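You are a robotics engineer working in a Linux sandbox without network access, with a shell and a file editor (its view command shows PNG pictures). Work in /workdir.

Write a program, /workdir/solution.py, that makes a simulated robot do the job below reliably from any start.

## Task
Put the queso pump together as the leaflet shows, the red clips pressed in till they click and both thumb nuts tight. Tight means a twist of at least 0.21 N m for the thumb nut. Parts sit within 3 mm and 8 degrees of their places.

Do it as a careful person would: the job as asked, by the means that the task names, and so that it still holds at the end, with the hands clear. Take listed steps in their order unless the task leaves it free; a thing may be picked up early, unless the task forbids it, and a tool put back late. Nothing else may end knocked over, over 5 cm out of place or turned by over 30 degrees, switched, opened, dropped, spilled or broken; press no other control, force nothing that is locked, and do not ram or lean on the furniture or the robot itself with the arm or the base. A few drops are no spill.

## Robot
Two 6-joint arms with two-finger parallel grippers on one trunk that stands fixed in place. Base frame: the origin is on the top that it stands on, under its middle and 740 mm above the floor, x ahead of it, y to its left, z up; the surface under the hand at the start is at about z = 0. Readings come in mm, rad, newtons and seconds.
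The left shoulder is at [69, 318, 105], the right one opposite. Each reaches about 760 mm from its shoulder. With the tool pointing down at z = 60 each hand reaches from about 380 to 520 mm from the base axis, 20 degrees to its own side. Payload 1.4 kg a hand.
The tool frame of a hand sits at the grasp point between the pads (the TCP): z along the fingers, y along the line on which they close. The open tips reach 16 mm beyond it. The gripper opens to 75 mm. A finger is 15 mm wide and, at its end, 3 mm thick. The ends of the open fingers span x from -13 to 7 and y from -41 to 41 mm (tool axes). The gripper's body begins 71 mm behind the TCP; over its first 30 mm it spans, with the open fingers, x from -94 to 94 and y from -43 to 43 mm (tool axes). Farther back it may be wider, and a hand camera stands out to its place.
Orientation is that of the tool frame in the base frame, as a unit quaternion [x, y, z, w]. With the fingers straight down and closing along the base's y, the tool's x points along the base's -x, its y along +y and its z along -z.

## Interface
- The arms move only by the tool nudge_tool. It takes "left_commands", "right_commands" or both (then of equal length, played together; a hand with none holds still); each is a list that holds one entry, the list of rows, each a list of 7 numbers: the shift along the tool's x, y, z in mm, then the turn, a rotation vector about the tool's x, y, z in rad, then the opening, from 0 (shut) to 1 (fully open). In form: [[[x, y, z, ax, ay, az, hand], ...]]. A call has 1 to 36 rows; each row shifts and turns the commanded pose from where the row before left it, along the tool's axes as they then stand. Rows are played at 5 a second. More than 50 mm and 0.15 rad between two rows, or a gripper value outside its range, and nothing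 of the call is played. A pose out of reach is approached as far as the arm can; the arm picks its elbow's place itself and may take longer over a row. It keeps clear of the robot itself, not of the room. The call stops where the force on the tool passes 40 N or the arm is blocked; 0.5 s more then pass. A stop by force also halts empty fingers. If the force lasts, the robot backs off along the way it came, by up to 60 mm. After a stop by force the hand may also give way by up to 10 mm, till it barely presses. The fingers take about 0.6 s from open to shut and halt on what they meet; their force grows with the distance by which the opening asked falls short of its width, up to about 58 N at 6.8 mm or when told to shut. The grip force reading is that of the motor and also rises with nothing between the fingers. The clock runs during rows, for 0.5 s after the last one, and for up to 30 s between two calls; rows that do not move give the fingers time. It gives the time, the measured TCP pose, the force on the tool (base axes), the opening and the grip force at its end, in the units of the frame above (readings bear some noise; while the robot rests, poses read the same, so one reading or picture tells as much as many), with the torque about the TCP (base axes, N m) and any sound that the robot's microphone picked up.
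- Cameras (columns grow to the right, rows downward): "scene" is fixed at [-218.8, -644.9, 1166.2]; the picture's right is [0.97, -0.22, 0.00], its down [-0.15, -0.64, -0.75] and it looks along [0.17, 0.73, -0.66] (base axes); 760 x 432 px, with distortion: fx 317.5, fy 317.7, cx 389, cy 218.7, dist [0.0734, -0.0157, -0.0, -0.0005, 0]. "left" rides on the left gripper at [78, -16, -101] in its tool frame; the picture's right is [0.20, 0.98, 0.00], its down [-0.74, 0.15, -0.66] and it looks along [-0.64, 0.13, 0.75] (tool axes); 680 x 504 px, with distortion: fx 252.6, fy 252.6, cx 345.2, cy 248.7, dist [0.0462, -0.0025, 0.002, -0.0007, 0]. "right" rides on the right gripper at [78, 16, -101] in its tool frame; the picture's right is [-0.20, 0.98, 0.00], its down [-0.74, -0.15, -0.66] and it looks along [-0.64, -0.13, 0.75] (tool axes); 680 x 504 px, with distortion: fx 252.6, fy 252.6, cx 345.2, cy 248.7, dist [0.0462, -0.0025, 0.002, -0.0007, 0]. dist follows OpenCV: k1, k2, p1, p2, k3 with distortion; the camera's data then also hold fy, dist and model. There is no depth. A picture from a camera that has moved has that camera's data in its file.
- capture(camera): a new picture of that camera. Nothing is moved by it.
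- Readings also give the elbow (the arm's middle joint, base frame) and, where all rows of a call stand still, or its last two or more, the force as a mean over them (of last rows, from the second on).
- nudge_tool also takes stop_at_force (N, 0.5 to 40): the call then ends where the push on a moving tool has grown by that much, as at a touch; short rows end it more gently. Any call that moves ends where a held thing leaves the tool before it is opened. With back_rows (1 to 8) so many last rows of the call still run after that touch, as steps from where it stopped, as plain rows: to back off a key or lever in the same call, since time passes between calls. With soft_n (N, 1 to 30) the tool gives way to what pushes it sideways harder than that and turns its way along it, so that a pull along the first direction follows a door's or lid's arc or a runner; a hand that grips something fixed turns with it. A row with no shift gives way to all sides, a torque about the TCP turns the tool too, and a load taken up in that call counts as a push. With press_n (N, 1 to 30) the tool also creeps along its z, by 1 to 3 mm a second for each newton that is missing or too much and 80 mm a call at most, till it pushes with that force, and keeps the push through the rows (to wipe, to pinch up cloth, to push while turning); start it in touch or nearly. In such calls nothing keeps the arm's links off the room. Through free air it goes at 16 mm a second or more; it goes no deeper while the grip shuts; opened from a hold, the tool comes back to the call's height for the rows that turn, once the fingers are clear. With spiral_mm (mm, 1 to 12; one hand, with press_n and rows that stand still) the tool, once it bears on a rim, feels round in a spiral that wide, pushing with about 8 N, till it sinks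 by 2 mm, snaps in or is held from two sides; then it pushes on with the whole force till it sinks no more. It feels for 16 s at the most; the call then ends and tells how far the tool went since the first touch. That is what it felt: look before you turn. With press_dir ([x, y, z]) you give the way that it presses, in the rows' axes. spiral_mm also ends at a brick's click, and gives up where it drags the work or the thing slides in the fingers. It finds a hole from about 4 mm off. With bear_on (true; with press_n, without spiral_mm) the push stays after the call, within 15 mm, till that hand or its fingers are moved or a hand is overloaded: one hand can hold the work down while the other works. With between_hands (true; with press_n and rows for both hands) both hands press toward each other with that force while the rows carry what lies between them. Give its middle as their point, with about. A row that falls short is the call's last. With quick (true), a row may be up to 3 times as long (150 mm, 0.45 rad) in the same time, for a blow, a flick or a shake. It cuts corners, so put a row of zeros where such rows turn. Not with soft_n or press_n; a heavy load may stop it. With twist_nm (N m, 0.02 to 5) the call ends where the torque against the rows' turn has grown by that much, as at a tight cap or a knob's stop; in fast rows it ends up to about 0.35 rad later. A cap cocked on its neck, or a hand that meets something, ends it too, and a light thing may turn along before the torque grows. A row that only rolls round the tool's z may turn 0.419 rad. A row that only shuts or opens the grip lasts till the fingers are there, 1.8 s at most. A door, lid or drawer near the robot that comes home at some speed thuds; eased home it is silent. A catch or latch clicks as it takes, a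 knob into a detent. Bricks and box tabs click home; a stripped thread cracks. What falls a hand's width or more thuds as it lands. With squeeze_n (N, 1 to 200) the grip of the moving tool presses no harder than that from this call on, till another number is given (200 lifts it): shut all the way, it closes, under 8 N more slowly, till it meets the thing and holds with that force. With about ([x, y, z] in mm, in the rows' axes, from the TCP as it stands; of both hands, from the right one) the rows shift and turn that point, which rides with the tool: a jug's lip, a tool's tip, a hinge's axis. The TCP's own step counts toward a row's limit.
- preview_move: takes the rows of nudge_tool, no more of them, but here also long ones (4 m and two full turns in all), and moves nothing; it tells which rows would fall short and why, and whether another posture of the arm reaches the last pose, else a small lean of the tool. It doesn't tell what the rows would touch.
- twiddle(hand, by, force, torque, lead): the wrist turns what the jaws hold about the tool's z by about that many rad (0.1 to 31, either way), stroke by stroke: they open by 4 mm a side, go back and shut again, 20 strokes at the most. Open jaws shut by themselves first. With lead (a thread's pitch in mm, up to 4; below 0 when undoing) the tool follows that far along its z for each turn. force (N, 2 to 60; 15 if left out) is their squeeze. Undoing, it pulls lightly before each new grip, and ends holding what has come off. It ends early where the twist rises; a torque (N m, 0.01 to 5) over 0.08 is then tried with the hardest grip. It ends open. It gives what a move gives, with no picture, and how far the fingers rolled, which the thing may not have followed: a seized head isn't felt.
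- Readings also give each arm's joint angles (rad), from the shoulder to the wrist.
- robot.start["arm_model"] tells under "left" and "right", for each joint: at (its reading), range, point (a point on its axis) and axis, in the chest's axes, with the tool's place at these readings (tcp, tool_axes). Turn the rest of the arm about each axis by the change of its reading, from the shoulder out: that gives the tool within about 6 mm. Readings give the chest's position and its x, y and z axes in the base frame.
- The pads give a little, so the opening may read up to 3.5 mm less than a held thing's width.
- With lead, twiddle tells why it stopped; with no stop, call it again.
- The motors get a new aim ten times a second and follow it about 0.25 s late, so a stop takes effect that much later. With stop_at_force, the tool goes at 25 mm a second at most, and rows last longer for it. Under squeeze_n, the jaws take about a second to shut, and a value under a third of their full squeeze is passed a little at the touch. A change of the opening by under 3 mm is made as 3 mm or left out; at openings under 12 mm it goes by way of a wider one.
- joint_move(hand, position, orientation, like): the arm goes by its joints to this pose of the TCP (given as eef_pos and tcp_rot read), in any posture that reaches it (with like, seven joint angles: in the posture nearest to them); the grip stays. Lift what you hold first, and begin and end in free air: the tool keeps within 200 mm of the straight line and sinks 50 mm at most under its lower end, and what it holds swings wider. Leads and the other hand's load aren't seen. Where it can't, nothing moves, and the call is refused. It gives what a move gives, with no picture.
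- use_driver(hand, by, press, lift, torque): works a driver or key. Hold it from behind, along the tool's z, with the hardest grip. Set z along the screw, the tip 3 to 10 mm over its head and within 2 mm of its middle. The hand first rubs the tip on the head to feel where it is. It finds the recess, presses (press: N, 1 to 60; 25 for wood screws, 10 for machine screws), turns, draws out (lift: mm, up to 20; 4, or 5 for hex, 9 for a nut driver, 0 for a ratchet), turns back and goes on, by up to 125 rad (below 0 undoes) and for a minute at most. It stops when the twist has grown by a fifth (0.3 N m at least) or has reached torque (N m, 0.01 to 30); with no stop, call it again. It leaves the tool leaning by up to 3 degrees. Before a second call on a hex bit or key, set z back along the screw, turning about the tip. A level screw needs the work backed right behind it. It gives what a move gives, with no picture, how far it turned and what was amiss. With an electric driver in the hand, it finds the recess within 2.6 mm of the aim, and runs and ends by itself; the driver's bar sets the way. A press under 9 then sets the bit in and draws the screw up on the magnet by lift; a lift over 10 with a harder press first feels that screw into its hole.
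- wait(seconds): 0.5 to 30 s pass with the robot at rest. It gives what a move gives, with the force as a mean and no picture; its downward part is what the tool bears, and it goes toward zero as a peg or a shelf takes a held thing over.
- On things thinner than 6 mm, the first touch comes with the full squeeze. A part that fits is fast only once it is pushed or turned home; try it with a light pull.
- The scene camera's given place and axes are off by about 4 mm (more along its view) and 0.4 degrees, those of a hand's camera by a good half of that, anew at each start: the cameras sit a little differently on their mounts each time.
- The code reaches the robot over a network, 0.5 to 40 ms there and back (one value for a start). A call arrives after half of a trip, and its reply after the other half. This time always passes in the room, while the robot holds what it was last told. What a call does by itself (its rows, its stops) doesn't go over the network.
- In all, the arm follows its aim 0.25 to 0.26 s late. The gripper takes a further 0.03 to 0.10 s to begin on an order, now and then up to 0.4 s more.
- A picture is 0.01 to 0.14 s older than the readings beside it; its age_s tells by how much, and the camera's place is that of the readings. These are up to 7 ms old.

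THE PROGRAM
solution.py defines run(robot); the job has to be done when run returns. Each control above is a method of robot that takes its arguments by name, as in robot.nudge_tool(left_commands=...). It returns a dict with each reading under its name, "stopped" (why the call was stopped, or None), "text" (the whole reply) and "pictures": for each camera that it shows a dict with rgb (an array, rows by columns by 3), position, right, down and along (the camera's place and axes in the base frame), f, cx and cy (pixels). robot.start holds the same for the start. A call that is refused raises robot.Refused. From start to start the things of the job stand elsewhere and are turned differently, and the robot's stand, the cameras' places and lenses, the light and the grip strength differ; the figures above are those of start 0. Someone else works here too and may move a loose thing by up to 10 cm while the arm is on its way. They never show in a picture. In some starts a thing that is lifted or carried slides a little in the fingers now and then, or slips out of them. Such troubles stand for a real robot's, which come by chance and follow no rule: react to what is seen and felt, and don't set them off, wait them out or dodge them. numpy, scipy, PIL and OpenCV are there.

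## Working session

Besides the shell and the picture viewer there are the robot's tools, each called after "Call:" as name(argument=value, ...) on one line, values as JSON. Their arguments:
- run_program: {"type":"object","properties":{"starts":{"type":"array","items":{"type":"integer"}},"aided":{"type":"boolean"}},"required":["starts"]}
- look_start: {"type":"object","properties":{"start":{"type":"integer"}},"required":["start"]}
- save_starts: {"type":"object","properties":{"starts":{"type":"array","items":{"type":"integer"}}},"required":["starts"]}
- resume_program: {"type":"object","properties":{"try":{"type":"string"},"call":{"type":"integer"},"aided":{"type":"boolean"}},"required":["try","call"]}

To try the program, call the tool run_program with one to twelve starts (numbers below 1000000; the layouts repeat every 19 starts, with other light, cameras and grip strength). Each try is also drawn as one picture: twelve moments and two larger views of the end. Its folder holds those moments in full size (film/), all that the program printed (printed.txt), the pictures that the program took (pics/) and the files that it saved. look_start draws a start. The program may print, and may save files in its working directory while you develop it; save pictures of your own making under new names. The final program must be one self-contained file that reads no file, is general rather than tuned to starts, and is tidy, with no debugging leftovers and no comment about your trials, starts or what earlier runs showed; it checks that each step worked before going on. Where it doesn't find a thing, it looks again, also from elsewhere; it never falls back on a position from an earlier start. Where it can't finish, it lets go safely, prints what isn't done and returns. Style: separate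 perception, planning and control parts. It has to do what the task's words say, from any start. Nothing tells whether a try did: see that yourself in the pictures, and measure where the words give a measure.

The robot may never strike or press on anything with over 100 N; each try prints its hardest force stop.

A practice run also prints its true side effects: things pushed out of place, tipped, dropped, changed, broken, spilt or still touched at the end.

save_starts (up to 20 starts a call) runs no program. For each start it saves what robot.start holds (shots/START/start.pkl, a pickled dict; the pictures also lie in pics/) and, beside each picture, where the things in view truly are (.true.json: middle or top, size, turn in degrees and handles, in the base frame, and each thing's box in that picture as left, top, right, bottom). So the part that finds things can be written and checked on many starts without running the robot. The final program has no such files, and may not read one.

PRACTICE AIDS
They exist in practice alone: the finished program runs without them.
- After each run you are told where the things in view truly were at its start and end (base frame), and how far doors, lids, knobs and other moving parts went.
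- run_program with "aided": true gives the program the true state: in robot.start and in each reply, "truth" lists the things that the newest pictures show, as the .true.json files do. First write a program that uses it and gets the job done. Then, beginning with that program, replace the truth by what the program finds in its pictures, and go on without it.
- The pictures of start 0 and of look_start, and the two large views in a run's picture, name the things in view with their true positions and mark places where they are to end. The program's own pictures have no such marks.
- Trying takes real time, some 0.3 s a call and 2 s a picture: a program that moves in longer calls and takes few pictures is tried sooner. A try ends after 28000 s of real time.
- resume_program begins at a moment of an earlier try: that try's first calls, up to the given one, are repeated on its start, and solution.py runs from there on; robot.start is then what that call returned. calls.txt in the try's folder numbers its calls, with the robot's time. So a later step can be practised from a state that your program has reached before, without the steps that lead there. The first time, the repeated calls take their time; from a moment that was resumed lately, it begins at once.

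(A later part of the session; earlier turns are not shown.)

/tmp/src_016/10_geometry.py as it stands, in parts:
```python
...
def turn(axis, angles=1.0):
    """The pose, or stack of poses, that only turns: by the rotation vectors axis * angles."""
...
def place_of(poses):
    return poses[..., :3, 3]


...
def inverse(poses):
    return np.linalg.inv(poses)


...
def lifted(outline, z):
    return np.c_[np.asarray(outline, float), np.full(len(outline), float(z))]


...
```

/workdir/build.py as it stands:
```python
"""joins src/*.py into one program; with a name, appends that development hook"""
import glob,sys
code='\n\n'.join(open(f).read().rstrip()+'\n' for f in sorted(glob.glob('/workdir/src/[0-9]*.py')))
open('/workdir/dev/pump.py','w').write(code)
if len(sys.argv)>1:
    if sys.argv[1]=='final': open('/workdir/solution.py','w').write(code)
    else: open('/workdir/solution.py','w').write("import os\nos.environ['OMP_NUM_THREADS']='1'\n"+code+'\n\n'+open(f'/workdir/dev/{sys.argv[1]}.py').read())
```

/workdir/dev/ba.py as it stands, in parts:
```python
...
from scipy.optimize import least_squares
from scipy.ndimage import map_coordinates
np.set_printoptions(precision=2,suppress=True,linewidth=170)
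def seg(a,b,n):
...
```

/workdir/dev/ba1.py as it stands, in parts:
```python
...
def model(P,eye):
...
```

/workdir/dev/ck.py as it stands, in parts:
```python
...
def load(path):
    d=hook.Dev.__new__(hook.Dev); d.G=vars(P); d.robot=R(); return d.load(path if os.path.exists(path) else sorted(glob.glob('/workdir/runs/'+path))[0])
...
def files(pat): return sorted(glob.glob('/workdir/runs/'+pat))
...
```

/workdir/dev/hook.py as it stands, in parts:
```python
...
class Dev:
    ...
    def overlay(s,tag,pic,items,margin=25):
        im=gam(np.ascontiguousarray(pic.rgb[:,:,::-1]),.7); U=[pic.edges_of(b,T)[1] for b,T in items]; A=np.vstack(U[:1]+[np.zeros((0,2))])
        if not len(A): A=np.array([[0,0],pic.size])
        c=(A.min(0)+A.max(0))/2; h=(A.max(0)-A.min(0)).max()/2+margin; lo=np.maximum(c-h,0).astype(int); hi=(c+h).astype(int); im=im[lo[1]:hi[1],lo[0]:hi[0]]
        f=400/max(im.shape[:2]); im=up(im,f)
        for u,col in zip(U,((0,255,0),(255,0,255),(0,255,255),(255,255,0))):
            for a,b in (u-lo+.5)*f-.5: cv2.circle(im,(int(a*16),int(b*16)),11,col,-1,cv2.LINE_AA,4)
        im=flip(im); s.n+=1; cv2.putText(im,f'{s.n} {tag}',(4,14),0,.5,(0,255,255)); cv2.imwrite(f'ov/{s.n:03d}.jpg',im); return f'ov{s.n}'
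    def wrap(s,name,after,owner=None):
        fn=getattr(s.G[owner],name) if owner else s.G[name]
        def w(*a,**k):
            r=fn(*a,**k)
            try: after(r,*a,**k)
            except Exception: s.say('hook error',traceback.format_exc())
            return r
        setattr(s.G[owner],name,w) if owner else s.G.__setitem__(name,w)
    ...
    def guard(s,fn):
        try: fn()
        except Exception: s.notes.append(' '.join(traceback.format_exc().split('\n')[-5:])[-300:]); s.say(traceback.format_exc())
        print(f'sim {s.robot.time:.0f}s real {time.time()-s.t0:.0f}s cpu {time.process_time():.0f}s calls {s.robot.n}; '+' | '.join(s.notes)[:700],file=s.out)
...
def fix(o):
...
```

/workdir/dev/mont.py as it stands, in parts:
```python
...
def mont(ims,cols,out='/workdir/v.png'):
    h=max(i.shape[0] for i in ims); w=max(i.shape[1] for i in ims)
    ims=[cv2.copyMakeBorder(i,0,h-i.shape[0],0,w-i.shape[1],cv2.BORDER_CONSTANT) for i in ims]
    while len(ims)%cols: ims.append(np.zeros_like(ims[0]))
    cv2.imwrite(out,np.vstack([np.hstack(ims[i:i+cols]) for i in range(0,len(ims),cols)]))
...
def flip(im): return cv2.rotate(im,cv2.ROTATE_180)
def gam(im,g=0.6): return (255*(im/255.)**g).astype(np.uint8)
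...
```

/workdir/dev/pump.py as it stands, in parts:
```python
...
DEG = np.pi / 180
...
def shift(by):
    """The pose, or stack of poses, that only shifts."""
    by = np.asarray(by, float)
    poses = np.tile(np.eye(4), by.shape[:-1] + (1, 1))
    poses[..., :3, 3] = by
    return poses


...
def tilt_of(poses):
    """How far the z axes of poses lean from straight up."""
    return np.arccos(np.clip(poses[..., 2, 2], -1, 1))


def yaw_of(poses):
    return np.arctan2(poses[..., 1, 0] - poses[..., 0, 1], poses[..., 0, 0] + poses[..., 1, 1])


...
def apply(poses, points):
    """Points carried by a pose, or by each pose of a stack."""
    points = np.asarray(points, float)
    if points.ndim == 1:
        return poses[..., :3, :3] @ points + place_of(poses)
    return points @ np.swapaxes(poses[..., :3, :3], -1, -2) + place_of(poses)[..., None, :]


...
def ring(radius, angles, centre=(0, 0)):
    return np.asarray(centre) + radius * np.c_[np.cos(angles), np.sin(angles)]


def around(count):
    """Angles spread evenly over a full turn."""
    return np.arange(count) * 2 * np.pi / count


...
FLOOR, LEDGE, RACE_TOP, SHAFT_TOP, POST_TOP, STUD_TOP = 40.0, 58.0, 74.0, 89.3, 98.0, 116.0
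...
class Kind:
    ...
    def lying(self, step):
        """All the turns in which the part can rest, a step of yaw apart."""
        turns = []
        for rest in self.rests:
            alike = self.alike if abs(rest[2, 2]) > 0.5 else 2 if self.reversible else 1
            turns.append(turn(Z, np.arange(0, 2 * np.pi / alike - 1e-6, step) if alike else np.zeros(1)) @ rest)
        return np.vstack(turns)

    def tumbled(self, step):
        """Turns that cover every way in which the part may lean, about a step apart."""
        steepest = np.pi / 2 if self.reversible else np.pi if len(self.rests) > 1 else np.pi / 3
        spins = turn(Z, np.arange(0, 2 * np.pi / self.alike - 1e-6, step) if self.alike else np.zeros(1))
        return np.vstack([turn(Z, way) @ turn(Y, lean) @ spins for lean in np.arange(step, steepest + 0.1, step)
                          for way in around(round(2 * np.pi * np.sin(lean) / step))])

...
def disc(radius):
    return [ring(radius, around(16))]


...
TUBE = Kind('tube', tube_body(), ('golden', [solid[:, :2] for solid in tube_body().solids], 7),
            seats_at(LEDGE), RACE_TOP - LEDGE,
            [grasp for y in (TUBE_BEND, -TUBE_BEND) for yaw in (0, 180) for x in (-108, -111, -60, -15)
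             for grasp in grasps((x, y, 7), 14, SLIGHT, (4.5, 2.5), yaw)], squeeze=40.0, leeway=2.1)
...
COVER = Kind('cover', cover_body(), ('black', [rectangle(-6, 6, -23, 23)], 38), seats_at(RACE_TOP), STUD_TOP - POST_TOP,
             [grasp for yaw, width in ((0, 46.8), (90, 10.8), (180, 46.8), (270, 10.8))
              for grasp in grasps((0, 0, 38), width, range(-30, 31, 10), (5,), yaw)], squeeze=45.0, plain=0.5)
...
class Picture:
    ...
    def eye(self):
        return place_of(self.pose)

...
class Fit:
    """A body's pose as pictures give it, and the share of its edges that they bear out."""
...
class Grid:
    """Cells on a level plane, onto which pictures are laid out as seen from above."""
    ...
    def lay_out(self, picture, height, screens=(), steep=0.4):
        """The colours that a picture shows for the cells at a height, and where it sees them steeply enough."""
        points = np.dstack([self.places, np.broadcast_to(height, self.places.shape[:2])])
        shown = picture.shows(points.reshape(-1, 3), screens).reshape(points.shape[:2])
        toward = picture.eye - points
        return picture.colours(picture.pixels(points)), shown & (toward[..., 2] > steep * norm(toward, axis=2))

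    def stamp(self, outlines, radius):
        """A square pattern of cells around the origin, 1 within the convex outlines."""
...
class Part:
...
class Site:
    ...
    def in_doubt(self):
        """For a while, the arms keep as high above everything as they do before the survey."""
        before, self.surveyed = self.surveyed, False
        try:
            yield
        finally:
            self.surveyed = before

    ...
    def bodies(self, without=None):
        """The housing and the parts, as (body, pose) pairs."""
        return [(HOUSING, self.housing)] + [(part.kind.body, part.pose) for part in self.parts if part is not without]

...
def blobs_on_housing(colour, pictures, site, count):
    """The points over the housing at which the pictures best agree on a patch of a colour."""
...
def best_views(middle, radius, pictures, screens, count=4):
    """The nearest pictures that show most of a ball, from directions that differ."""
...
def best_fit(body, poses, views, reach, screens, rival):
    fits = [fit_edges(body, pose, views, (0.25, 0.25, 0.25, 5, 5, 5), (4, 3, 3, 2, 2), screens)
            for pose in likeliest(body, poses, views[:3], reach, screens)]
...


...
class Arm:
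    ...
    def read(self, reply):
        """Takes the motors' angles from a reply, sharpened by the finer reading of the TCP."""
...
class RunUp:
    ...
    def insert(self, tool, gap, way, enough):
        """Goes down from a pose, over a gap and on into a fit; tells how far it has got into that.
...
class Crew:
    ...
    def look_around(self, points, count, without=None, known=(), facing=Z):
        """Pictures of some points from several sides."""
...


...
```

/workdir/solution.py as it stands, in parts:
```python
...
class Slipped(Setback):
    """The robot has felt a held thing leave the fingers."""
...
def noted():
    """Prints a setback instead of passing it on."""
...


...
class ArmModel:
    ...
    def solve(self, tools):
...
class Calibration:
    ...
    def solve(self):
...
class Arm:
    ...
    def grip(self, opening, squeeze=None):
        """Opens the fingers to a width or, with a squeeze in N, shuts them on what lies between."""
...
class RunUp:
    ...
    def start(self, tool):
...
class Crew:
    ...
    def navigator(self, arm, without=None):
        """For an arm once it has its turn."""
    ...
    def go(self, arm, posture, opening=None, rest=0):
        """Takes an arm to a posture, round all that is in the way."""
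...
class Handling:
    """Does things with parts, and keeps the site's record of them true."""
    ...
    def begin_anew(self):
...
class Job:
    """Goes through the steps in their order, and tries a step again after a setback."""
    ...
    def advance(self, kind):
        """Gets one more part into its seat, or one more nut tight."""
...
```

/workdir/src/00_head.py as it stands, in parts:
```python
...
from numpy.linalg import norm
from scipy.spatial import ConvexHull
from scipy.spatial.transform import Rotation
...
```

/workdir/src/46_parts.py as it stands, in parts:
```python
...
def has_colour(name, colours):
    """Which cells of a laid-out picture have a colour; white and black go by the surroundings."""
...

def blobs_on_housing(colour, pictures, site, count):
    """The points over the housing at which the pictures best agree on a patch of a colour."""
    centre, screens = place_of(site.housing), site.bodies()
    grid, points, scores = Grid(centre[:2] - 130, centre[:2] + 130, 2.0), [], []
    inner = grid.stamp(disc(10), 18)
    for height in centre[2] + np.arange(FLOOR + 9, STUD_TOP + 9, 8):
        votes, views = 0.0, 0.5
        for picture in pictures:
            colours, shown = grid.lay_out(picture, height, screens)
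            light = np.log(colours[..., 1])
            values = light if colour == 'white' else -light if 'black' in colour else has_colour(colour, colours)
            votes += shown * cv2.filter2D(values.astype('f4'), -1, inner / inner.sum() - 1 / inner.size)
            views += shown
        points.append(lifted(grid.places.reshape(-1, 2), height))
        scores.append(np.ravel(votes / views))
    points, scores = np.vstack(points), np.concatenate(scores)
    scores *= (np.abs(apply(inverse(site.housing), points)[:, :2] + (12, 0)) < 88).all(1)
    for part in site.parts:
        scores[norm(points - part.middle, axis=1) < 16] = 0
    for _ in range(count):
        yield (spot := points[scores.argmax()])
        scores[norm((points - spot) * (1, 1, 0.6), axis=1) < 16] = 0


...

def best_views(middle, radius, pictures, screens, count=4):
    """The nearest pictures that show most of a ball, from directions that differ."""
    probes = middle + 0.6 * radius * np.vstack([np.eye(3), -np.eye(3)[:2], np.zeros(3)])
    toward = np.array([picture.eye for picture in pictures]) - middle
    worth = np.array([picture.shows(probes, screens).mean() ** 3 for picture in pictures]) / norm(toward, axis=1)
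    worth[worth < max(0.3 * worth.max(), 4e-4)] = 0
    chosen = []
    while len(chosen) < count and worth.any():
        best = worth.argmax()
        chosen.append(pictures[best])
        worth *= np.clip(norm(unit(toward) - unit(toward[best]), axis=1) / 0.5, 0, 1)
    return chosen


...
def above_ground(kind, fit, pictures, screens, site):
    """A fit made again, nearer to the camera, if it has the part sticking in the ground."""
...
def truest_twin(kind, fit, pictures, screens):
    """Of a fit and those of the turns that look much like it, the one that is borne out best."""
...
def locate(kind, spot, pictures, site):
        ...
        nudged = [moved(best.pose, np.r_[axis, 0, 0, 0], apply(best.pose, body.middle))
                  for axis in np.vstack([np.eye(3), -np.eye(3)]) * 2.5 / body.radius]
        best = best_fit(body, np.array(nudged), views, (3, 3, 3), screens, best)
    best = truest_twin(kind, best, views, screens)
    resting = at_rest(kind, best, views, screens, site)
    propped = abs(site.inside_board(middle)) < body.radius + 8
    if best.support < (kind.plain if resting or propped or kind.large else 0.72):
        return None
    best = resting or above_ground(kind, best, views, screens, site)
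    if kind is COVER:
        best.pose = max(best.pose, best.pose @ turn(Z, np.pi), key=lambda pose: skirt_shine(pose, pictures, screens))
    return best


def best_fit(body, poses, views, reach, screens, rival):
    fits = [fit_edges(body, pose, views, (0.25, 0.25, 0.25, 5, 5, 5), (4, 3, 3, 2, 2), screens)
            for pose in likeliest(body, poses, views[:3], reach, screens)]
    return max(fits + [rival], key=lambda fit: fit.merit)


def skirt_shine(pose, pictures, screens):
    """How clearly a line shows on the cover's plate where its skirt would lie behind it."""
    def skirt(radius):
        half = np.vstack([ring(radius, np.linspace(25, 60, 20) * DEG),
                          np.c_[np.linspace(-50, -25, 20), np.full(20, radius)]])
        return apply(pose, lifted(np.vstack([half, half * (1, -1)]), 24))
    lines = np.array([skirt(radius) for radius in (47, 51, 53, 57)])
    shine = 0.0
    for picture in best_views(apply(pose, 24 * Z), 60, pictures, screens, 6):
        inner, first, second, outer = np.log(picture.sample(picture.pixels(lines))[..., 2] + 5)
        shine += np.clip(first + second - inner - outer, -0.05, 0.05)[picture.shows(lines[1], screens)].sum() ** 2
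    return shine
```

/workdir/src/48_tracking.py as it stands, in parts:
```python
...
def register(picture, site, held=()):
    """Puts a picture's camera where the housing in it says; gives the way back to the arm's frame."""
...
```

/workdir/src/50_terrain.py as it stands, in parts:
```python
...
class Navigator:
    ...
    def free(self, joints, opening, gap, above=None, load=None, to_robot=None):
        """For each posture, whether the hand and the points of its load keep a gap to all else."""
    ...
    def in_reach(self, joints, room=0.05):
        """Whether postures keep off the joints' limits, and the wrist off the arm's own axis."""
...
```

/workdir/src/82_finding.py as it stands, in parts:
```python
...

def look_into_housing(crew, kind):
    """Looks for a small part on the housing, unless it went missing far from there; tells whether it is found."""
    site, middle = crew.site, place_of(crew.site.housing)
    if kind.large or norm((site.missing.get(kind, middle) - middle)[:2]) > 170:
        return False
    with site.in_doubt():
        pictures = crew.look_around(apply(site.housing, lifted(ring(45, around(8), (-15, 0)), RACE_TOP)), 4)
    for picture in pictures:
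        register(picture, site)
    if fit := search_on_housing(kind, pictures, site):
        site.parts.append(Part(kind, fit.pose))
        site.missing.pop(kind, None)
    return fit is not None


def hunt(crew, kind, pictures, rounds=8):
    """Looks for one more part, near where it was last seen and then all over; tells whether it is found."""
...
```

```bash
cd /workdir; cat > dev/t_x.py <<'E'
import sys; sys.path.insert(0,'/workdir/dev')
from ck import *
d=hook.Dev.__new__(hook.Dev); d.n=900; os.makedirs('ov',exist_ok=True)
kind,pictures,site=load(files('036_start273/ck_0317_onh*')[0]); fix(site)
body, screens = kind.body, site.bodies()
turns = np.vstack([kind.lying(20 * DEG), kind.tumbled(25 * DEG)]) @ shift(-body.middle)
print(len(turns), site.housing[:3,3], yaw_of(site.housing)/DEG)
o=[]
for i,spot in enumerate(blobs_on_housing(kind.mark[0], pictures, site, 4)):
    views = best_views(spot, body.radius, pictures, screens)
    if not views: print(spot,'no views'); continue
    fit = best_fit(body, shift(spot) @ turns, views, (9, 9, 9), screens, Fit(shift(spot)))
    print(spot,len(views),round(fit.support,2),round(fit.length),apply(fit.pose,body.middle),tilt_of(fit.pose)/DEG)
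    if i==0: o+=[cv2.imread('ov/'+d.overlay('',p,[(body,fit.pose)],40)[2:]+'.jpg') for p in pictures]
mont(o,4)
E
cd /tmp && OMP_NUM_THREADS=1 python3 /workdir/dev/t_x.py
```

```text
73 [353.99 -49.49  12.24] 0.3285597946272952
[307.99 -35.49  77.24] 4 0.0 0 [307.99 -35.49  87.24] 0.0
[299.99 -57.49  85.24] 4 0.3 2740 [299.96 -55.66  80.96] 50.95083294361206
[313.99 -61.49  61.24] 4 0.0 0 [313.99 -61.49  71.24] 0.0
[321.99 -37.49  61.24] 4 0.3 1928 [326.68 -29.8   71.42] 49.02124634630134
```

View /workdir/v.png

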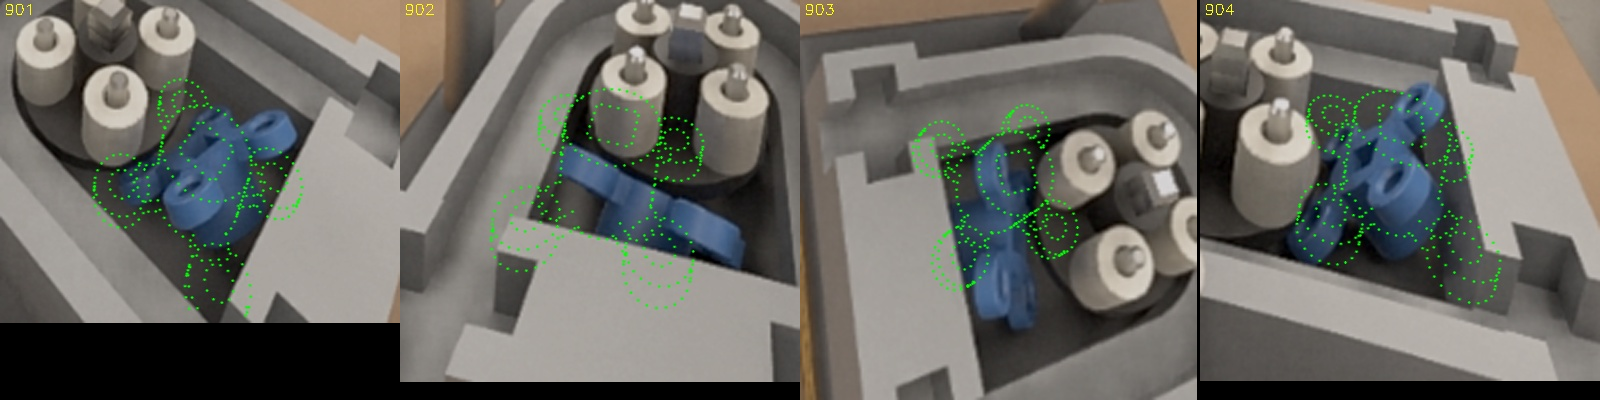

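```bash
cd /workdir; cat > dev/t_x.py <<'E'
import sys; sys.path.insert(0,'/workdir/dev')
from ck import *
kind,pictures,site=load(files('036_start273/ck_0317_onh*')[0]); fix(site)
t=time.time(); list(blobs_on_housing('blue', pictures, site, 4)); print(time.time()-t)
o=[]
for f in files('036_start276/*miss_tube*')[::3]:
    kind,pictures,site,parts=load(f); print(f[-22:],len(pictures),[p.eye.round() for p in pictures[-3:]])
    o+=[flip(gam(np.ascontiguousarray(p.rgb[::2,::2,::-1]),.7)) for p in pictures[-2:]]
mont(o[:15],5)
E
cd /tmp && OMP_NUM_THREADS=1 python3 /workdir/dev/t_x.py; sed -n 1,125p /workdir/src/20_shapes.py | grep -n "def \|class "; sed -n 1,92p /workdir/src/10_geometry.py | grep -A1 "^def "|grep -v "^--"
```

```text
5.325039863586426
/ck_0325_miss_tube.pkl 6 [array([317., 365., 201.]), array([384., 263., 210.]), array([253., 459., 184.])]
/ck_0345_miss_tube.pkl 6 [array([146.,  28., 198.]), array([ 67., 661., 140.]), array([159., 405., 227.])]
/ck_0364_miss_tube.pkl 6 [array([166., 483., 184.]), array([296.,  -3., 172.]), array([314., 239., 187.])]
/ck_0400_miss_tube.pkl 6 [array([312., 250., 201.]), array([230., 524., 194.]), array([342., 426., 258.])]
/ck_0435_miss_tube.pkl 9 [array([374., 257., 214.]), array([378., 424., 260.]), array([336., 687., 166.])]
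/ck_0455_miss_tube.pkl 6 [array([391.,  85., 121.]), array([164., 423., 243.]), array([-14., 484., 134.])]
/ck_0481_miss_tube.pkl 6 [array([217.,  65., 178.]), array([294., 510., 150.]), array([320., 224., 162.])]
/ck_0501_miss_tube.pkl 6 [array([255., 427., 167.]), array([450., 486., 134.]), array([391., 294., 262.])]
/ck_0521_miss_tube.pkl 6 [array([158., 317., 227.]), array([393., 292., 263.]), array([423.,  -8., 157.])]
5:class Body:
8:    def __init__(self, spacing=2.5):
13:    def solid(self, *corners):
16:    def line(self, start, end, radius=0.0):
24:    def outline(self, corners, z, closed=True):
29:    def arc(self, radius, z, centre=(0, 0), span=2 * np.pi, thickness=0.0):
37:    def block(self, corners, z0, z1):
41:    def prism(self, corners, z0, z1):
48:    def cylinder(self, radius, z0, z1, centre=(0, 0), bore=None):
56:    def joined(self, other, pose):
65:    def corners(self):
69:    def middle(self):
73:    def radius(self):
77:    def samples(self):
81:    def faces(self):
86:    def hides(self, points, eye, grown=-0.35):
101:    def edges(self, eye):
113:    def skin(self, spacing):
def unit(vectors):
    return vectors / np.maximum(norm(vectors, axis=-1, keepdims=True), 1e-9)
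def shift(by):
    """The pose, or stack of poses, that only shifts."""
def turn(axis, angles=1.0):
    """The pose, or stack of poses, that only turns: by the rotation vectors axis * angles."""
def turn_of(poses):
    """The rotation vectors of poses."""
def place_of(poses):
    return poses[..., :3, 3]
def tilt_of(poses):
    """How far the z axes of poses lean from straight up."""
def yaw_of(poses):
    return np.arctan2(poses[..., 1, 0] - poses[..., 0, 1], poses[..., 0, 0] + poses[..., 1, 1])
def inverse(poses):
    return np.linalg.inv(poses)
def apply(poses, points):
    """Points carried by a pose, or by each pose of a stack."""
def turn_between(start, end):
    """The shortest turn that takes one direction into another."""
def moved(pose, step, pivot):
    """A pose turned about a point by step[:3] and then shifted by step[3:]."""
def step_between(start, end, point):
    """The turn between two poses and the shift of a point that rides with them."""
def ring(radius, angles, centre=(0, 0)):
    return np.asarray(centre) + radius * np.c_[np.cos(angles), np.sin(angles)]
def around(count):
    """Angles spread evenly over a full turn."""
def lifted(outline, z):
    return np.c_[np.asarray(outline, float), np.full(len(outline), float(z))]
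def rectangle(x0, x1, y0, y1):
    return np.array([(x0, y0), (x1, y0), (x1, y1), (x0, y1)], float)
```

View /workdir/v.png

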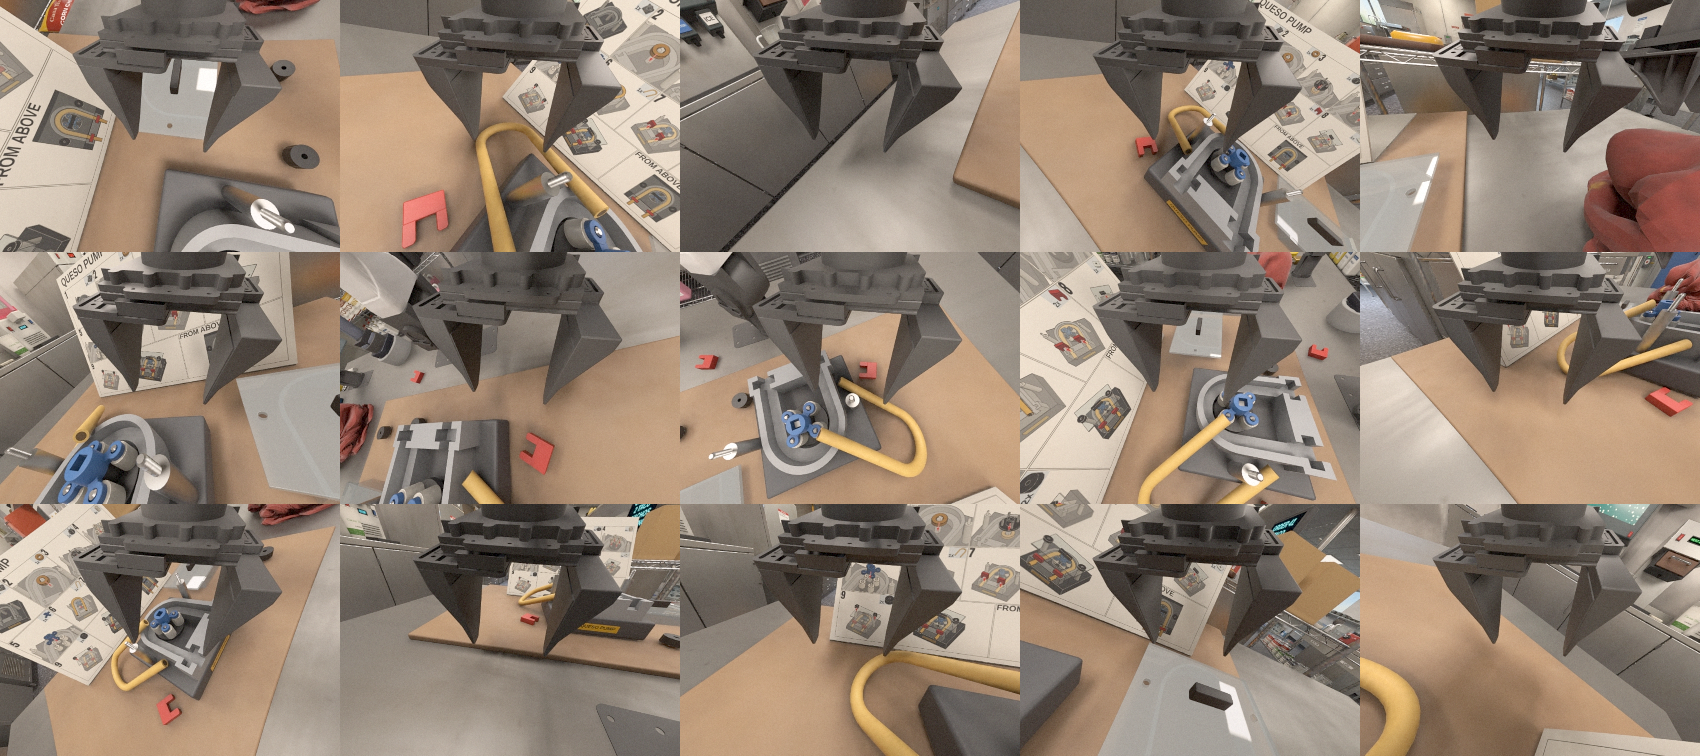

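```bash
cd /workdir; python3 - <<'E'
p='/workdir/src/46_parts.py'; s=open(p).read()
old=s[s.index("def blobs_on_housing"):s.index("def best_views")]
new='''class Patches:
    """For the room over the housing and about it, how well some pictures agree on a patch of a colour."""

    def __init__(self, colour, pictures, site, reach, low, high):
        centre, screens, layers = place_of(site.housing), site.bodies(), []
        grid, heights = Grid(centre[:2] - reach, centre[:2] + reach, reach / 65), centre[2] + np.arange(low, high, 8)
        inner = grid.stamp(disc(10), 18)
        for height in heights:
            votes, views = 0.0, 0.5
            for picture in pictures:
                colours, shown = grid.lay_out(picture, height, screens)
                light = np.log(colours[..., 1])
                values = light if colour == 'white' else -light if 'black' in colour else has_colour(colour, colours)
                votes += shown * cv2.filter2D(values.astype('f4'), -1, inner / inner.sum() - 1 / inner.size)
                views += shown
            layers.append(votes / views)
        self.scores, self.cell = np.dstack(layers), np.array([grid.cell, grid.cell, 8])
        self.points = np.r_[grid.low, heights[0]] + np.moveaxis(np.indices(self.scores.shape), 0, -1) * self.cell
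        for part in site.parts:
            self.scores[norm(self.points - part.middle, axis=-1) < 16] = 0

    def at(self, points):
        return map_coordinates(self.scores, ((points - self.points[0, 0, 0]) / self.cell).T, order=1).T

    def peaks(self, count, wanted=True):
        scores = self.scores * wanted
        for _ in range(count):
            yield (spot := self.points.reshape(-1, 3)[scores.argmax()])
            scores[norm((self.points - spot) * (1, 1, 0.6), axis=-1) < 16] = 0


def search_on_housing(kind, pictures, site):
    """The fit of a small part that has fallen onto the housing or into it; None if there is none."""
    body, screens = kind.body, site.bodies()
    turns = np.vstack([kind.lying(20 * DEG), kind.tumbled(25 * DEG)]) @ shift(-body.middle)
    patches = Patches(kind.mark[0], pictures, site, 130, FLOOR + 9, STUD_TOP + 9)
    for spot in patches.peaks(6, (np.abs(apply(inverse(site.housing), patches.points)[..., :2] + (12, 0)) < 88).all(-1)):
        if views := best_views(spot, body.radius, pictures, screens):
            fit = best_fit(body, shift(spot) @ turns, views, (9, 9, 9), screens, Fit(shift(spot)))
            is_new = all(norm(part.middle - apply(fit.pose, body.middle)) > 12 for part in site.parts)
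            if fit.support > 0.65 and fit.length > 250 and is_new:
                return truest_twin(kind, fit, views, screens)
    return None


def search_across_housing(kind, pictures, site):
    """The fit of a large part that has fallen across the housing or leans on it; None if there is none."""
    body, screens, (colour, marks, height) = kind.body, site.bodies(), kind.mark
    patches = Patches(colour, pictures, site, 230, 7, STUD_TOP + 50)
    spine = lifted(np.vstack([(mark + mark.mean(0)) / 2 for mark in marks]), height)[::len(marks) // 3 + 1]
    turns = np.vstack([kind.lying(8 * DEG), kind.tumbled(8 * DEG)]) @ shift(-np.r_[marks[len(marks) // 2].mean(0), height])
    poses = np.vstack([shift(spot) @ turns for spot in patches.peaks(3 * len(marks))])
    poses = poses[np.argsort(-patches.at(apply(poses, spine)).mean(1))[:400]]
    views = best_views(apply(poses[0], body.middle), body.radius, pictures, screens)
    best = Fit(poses[0])
    for _ in range(3 * bool(views)):
        best = best_fit(body, poses, views, (9, 9, 9), screens, best)
        nods = np.stack(np.meshgrid(*3 * [np.arange(-6, 7, 3) * DEG]), -1).reshape(-1, 3)
        poses = best.pose @ shift(body.middle) @ turn(nods) @ shift(-body.middle)
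    return best


'''
s=s.replace(old,new); open(p,'w').write(s)
p='/workdir/src/00_head.py'; s=open(p).read()
s=s.replace("from scipy.spatial import ConvexHull","from scipy.ndimage import map_coordinates\nfrom scipy.spatial import ConvexHull"); open(p,'w').write(s)
E
python3 build.py; grep -n -A8 "^def turn(\|^def apply" src/10_geometry.py; cat > dev/t_x.py <<'E'
import sys; sys.path.insert(0,'/workdir/dev')
from ck import *
d=hook.Dev.__new__(hook.Dev); d.n=900; os.makedirs('ov',exist_ok=True)
o=[]
for f in files('036_start276/*miss_tube*')[::3]:
    kind,pictures,site,parts=load(f); fix(site); site.parts=[p for p in parts if p.kind is not TUBE]
    t=time.time(); fit=search_across_housing(kind,pictures,site)
    print(f[-22:],round(fit.support,2),round(fit.length),apply(fit.pose,kind.body.middle),round(tilt_of(fit.pose)/DEG),round(yaw_of(fit.pose)/DEG),round(time.time()-t),flush=True)
    v=best_views(apply(fit.pose,kind.body.middle),kind.body.radius,pictures,site.bodies())
    o+=[cv2.resize(cv2.imread('ov/'+d.overlay('',p,[(kind.body,fit.pose)],40)[2:]+'.jpg'),None,fx=.7,fy=.7) for p in v[:1]]
mont(o,5)
E
cd /tmp && OMP_NUM_THREADS=1 python3 /workdir/dev/t_x.py
```

```text
20:def turn(axis, angles=1.0):
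21-    """The pose, or stack of poses, that only turns: by the rotation vectors axis * angles."""
22-    vectors = np.asarray(axis, float) * np.asarray(angles, float)[..., None]
23-    poses = shift(np.zeros_like(vectors))
24-    matrices = Rotation.from_rotvec(vectors.reshape(-1, 3)).as_matrix()
25-    poses[..., :3, :3] = matrices.reshape(vectors.shape + (3,))
26-    return poses
27-
28-
--
52:def apply(poses, points):
53-    """Points carried by a pose, or by each pose of a stack."""
54-    points = np.asarray(points, float)
55-    if points.ndim == 1:
56-        return poses[..., :3, :3] @ points + place_of(poses)
57-    return points @ np.swapaxes(poses[..., :3, :3], -1, -2) + place_of(poses)[..., None, :]
58-
59-
60-def turn_between(start, end):
/ck_0325_miss_tube.pkl 0.73 2963 [358.53 456.08  56.57] 35 54 13
/ck_0345_miss_tube.pkl 0.75 330 [418.69 354.26  61.83] 28 82 7
/ck_0364_miss_tube.pkl 0.92 1501 [360.42 454.67  57.09] 34 56 12
/ck_0400_miss_tube.pkl 0.64 2316 [360.91 455.5   55.34] 34 55 13
/ck_0435_miss_tube.pkl 0.91 2726 [364.57 452.02  57.25] 35 52 18
/ck_0455_miss_tube.pkl 0.56 527 [346.64 447.75  76.73] 37 50 9
/ck_0481_miss_tube.pkl 0.9 575 [416.36 364.6   57.5 ] 33 97 7
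/ck_0501_miss_tube.pkl 0.95 855 [365.61 451.96  56.64] 35 51 8
/ck_0521_miss_tube.pkl 0.47 721 [343.02 462.13  45.71] 33 7 11
```

```bash
cd /workdir; python3 - <<'E'
p='/workdir/src/46_parts.py'; s=open(p).read()
old=s[s.index("def search_on_housing"):s.index("def best_views")]
new='''def search_on_housing(kind, pictures, site):
    """The fit of a small part that has fallen onto the housing or into it; None if there is none."""
    body, screens = kind.body, site.bodies()
    turns = np.vstack([kind.lying(20 * DEG), kind.tumbled(25 * DEG)]) @ shift(-body.middle)
    patches = Patches(kind.mark[0], pictures, site, 130, FLOOR + 9, STUD_TOP + 9)
    over_it = (np.abs(apply(inverse(site.housing), patches.points)[..., :2] + (12, 0)) < 88).all(-1)
    for spot in patches.peaks(6, over_it):
        if views := best_views(spot, body.radius, pictures, screens):
            fit = best_fit(body, shift(spot) @ turns, views, (9, 9, 9), screens, Fit(shift(spot)))
            is_new = all(norm(part.middle - apply(fit.pose, body.middle)) > 12 for part in site.parts)
            if fit.support > 0.65 and fit.length > 250 and is_new:
                return truest_twin(kind, fit, views, screens)
    return None


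def search_across_housing(kind, pictures, site):
    """The fit of a large part that has fallen across the housing or leans on it; None if there is none."""
    body, screens, (colour, marks, height) = kind.body, site.bodies(), kind.mark
    patches = Patches(colour, pictures, site, 230, 7, STUD_TOP + 50)
    spine = lifted(np.vstack([(mark + mark.mean(0)) / 2 for mark in marks]), height)[::len(marks) // 3 + 1]
    anchor = np.r_[marks[len(marks) // 2].mean(0), height]
    turns = np.vstack([kind.lying(8 * DEG), kind.tumbled(8 * DEG)]) @ shift(-anchor)
    poses = np.vstack([shift(spot) @ turns for spot in patches.peaks(3 * len(marks))])
    poses = poses[np.argsort(-patches.at(apply(poses, spine)).mean(1))[:400]]
    views, best = best_views(apply(poses[0], body.middle), body.radius, pictures, screens), Fit(poses[0])
    nods = turn(np.stack(np.meshgrid(*3 * [np.arange(-6, 7, 3) * DEG]), -1).reshape(-1, 3))
    for _ in range(3 if views else 0):
        best = best_fit(body, poses, views, (9, 9, 9), screens, best)
        poses = best.pose @ shift(body.middle) @ nods @ shift(-body.middle)
    if best.support < kind.plain or best.length < 1000:
        return None
    return right_way_round(kind, best, pictures, screens)


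'''
s=s.replace(old,new)
old=s[s.index("    best = resting or above_ground"):s.index("def best_fit")]
new='''    return right_way_round(kind, resting or above_ground(kind, best, views, screens, site), pictures, screens)


'''
s=s.replace(old,new)
s=s.replace('''def skirt_shine(''','''def right_way_round(kind, fit, pictures, screens):
    """The same fit, but turned by a half if it is the cover's and the skirt lies the other way."""
    if kind is COVER:
        fit.pose = max(fit.pose, fit.pose @ turn(Z, np.pi), key=lambda pose: skirt_shine(pose, pictures, screens))
    return fit


def skirt_shine(''')
open(p,'w').write(s)
p='/workdir/src/82_finding.py'; s=open(p).read()
old=s[s.index("def look_into_housing"):s.index("        site.parts.append(Part(kind, fit.pose))\n        site.missing.pop")]
new='''def look_into_housing(crew, kind):
    """Looks for a part on the housing, unless it went missing far from there; tells whether it is found."""
    site, middle = crew.site, place_of(crew.site.housing)
    last_seen = site.missing.get(kind, middle)
    if norm((last_seen - middle)[:2]) > 160 + kind.body.radius:
        return False
    if kind.large:
        search, points = search_across_housing, lifted(ring(90, around(8), (last_seen + middle)[:2] / 2), RACE_TOP)
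    else:
        search, points = search_on_housing, apply(site.housing, lifted(ring(45, around(8), (-15, 0)), RACE_TOP))
    with site.in_doubt():
        pictures = crew.look_around(points, 5 if kind.large else 4)
    for picture in pictures:
        register(picture, site)
    if fit := search(kind, pictures, site):
'''
s=s.replace(old,new); open(p,'w').write(s)
E
cat >> dev/watch.py <<'E'
s.wrap('search_across_housing',on_soh)
E
sed -n '/def above/,/^    def /p' src/50_terrain.py; sed -n '/^def follow_housing/,/^def register/p' src/48_tracking.py >/dev/null; sed -n 1,60p src/50_terrain.py
```

```text
    def above(self, tool, height, opening):
        """The posture at a height over a pose, or as near to that as the arm gets."""
        postures = self.model.solve(shift(np.outer(np.arange(0, height + 1, 5), way_up(tool))) @ tool)
        postures = postures[:max(np.cumprod(self.in_reach(postures, 0.03)).sum(), 1)]
        gaps = self.elbow_room(postures, opening)
        return postures[np.cumprod(gaps >= min(gaps[0], 4)).sum() - 1]

    def aloft(self, postures, opening, gap, load):
# ----------------------------------------------------------------------------------------------
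# Planning: free space and paths
# ----------------------------------------------------------------------------------------------

class Terrain:
    """The height of everything that a hand must stay above, on a grid of 1 mm."""

    CORNER = np.array([-250.0, -950.0])
    CELLS = (1100, 1900)

    UNSEEN = 135.0

    def __init__(self, site, arms=(), without=None):
        """arms holds a model and a posture for each arm that is in the way."""
        self.heights = np.full(self.CELLS, self.UNSEEN, 'f4')
        self.widened = {}
        self.strays = BOARD_TOP + (46 if COVER in site.missing else 26)      # how high a part may lie unseen
        if site.surveyed:
            known = apply(site.board, lifted(rectangle(-800, 600, -540, 540), 0))[:, :2] - self.CORNER
            cv2.fillConvexPoly(self.heights, known[:, ::-1].astype('i4'), 0)
            self.add_prism(apply(site.board, BOARD.corners)[:, :2], BOARD_TOP)
            for body, pose in site.bodies(without):
                self.add(body, pose)
        for outline, top in site.heaps:
            self.add_prism(outline, top)
        doubt = 10 if site.surveyed else 40
        depth, half_width, height = LEAFLET.corners.max(0)
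        for x in np.arange(0, depth, 6):
            strip = rectangle(x - doubt, depth + 60, -half_width - doubt, half_width + doubt)
            self.add_prism(apply(site.leaflet, lifted(strip, 0))[:, :2],
                           BOARD_TOP + min(1.6 * (x + 6) / depth, 1) * height)
        self.add_disc(np.zeros(2), MAST, 900)
        for foot in FOOT.values():
            self.add_disc(foot, 42, 75)
            self.add_prism(foot[:2] + rectangle(-24, 24, -94, 94), 16)
        for model, joints in arms:
            places = place_of(model.foot @ np.array(link_frames(joints)))
            for start, end, radius in zip(places[1:], places[2:], (55, 55, 75, 75, 115)):
                self.add_prism(np.vstack([ring(radius, around(16), place[:2]) for place in (start, end)]), 900)

    def add(self, body, pose):
        for corners in body.solids:
            corners = apply(pose, corners)
            self.add_prism(corners[:, :2], corners[:, 2].max())

    def add_disc(self, centre, radius, top):
        self.add_prism(ring(radius, around(16), centre[:2]), top)

    def add_prism(self, corners, top):
        cells = corners - self.CORNER - 0.5
        low = np.clip(cells.min(0).astype(int) - 1, 0, self.CELLS)
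        high = np.clip(cells.max(0).astype(int) + 3, 0, self.CELLS)
        window = self.heights[low[0]:high[0], low[1]:high[1]]
        if window.size:
            outline = cv2.convexHull(np.round((cells - low)[:, ::-1] * 16).astype('i4'))
            np.maximum(window, cv2.fillConvexPoly(np.zeros_like(window), outline, float(top), shift=4), out=window)

    def height_near(self, points, radius):
        """The greatest height within a radius of each point."""
        cell = 1 if radius < 5 else 2 if radius < 14 else 5
```

```bash
cd /workdir; python3 - <<'E'
p='/workdir/src/82_finding.py'; s=open(p).read()
s=s.replace('''    for picture in pictures:
        register(picture, site)
    if fit := search(''','''    for picture in pictures:
        with noted():
            register(picture, site)
    if fit := search(''')
open(p,'w').write(s)
E
cat > dev/h_large.py <<'E'
import sys; sys.path.insert(0,'/workdir/dev')
import hook
real_run=run
_put_in=Handling.put_in
_plan={'tube':2,'cover':3}
def _dropping(self, reach):
    held,crew=self.crew.held,self.crew
    if not _plan.get(held.kind.name): return _put_in(self,reach)
    rng=_plan['rng']; nav=crew.navigator(held.arm)
    for _ in range(200):
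        way=rng.uniform(70,290)*DEG; far=rng.uniform(25,115); c=place_of(reach.tool)
        tool=shift(c+(far*np.cos(way),far*np.sin(way),75 if held.kind is TUBE else 60))@turn(Z,rng.uniform(-40,40)*DEG)@shift(-c)@reach.tool
        q=held.arm.model.solve(tool[None])
        if nav.in_reach(q,0.08)[0] and nav.free(q,held.arm.width+30,8,held.load)[0]: break
    else: return _put_in(self,reach)
    _plan[held.kind.name]-=1
    crew.go(held.arm,q[0],rest=1); held.arm.grip(70)
    self.begin_anew()
    raise Slipped(f'TEST DROP {far:.0f}')
Handling.put_in=_dropping
def _assemble(self):
    for kind in (TUBE,COVER):
        with noted():
            try: self.advance(kind)
            except Lost as e: print(e)
Job.assemble=_assemble
def run(robot):
    _plan['rng']=np.random.default_rng(int(np.asarray(robot.start['pictures']['scene']['rgb'])[:50].sum()))
    dev=hook.Dev(globals(),robot); dev.guard(lambda: real_run(dev.robot))
E
grep -n "def free" -A6 src/50_terrain.py; grep -n "def in_reach" -A4 src/50_terrain.py; python3 build.py h_large; python3 -m py_compile solution.py; awk 'length>120' src/*.py
```

```text
114:    def free(self, joints, opening, gap, above=None, load=None, to_robot=None):
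115-        """For each posture, whether the hand and the points of its load keep a gap to all else."""
116-        above, to_robot = gap if above is None else above, to_robot or 2.5 + gap / 2
117-        frames = [(self.model.foot @ frame).astype('f4') for frame in link_frames(joints)]
118-        wrist = np.stack([apply(frames[2], (150, 0, 40)), place_of(frames[3]), place_of(frames[4]),
119-                          apply(frames[4], (0, 0, 55))], axis=1)
120-        ends, rest = hand_points(self.model.side, round(opening))
141:    def in_reach(self, joints, room=0.05):
142-        """Whether postures keep off the joints' limits, and the wrist off the arm's own axis."""
143-        with np.errstate(invalid='ignore'):
144-            return (self.model.room(joints) > room) & (wrist_out(joints) > 45) & (joints[..., 2] > -1.05)
145-
```

```bash
cd /workdir; sed -i 's/nav.free(q,held.arm.width+30,8,held.load)/nav.free(q,held.arm.width+30,8,load=held.load)/' dev/h_large.py; python3 build.py h_large; python3 -m py_compile solution.py
```

```text
(no output)
```

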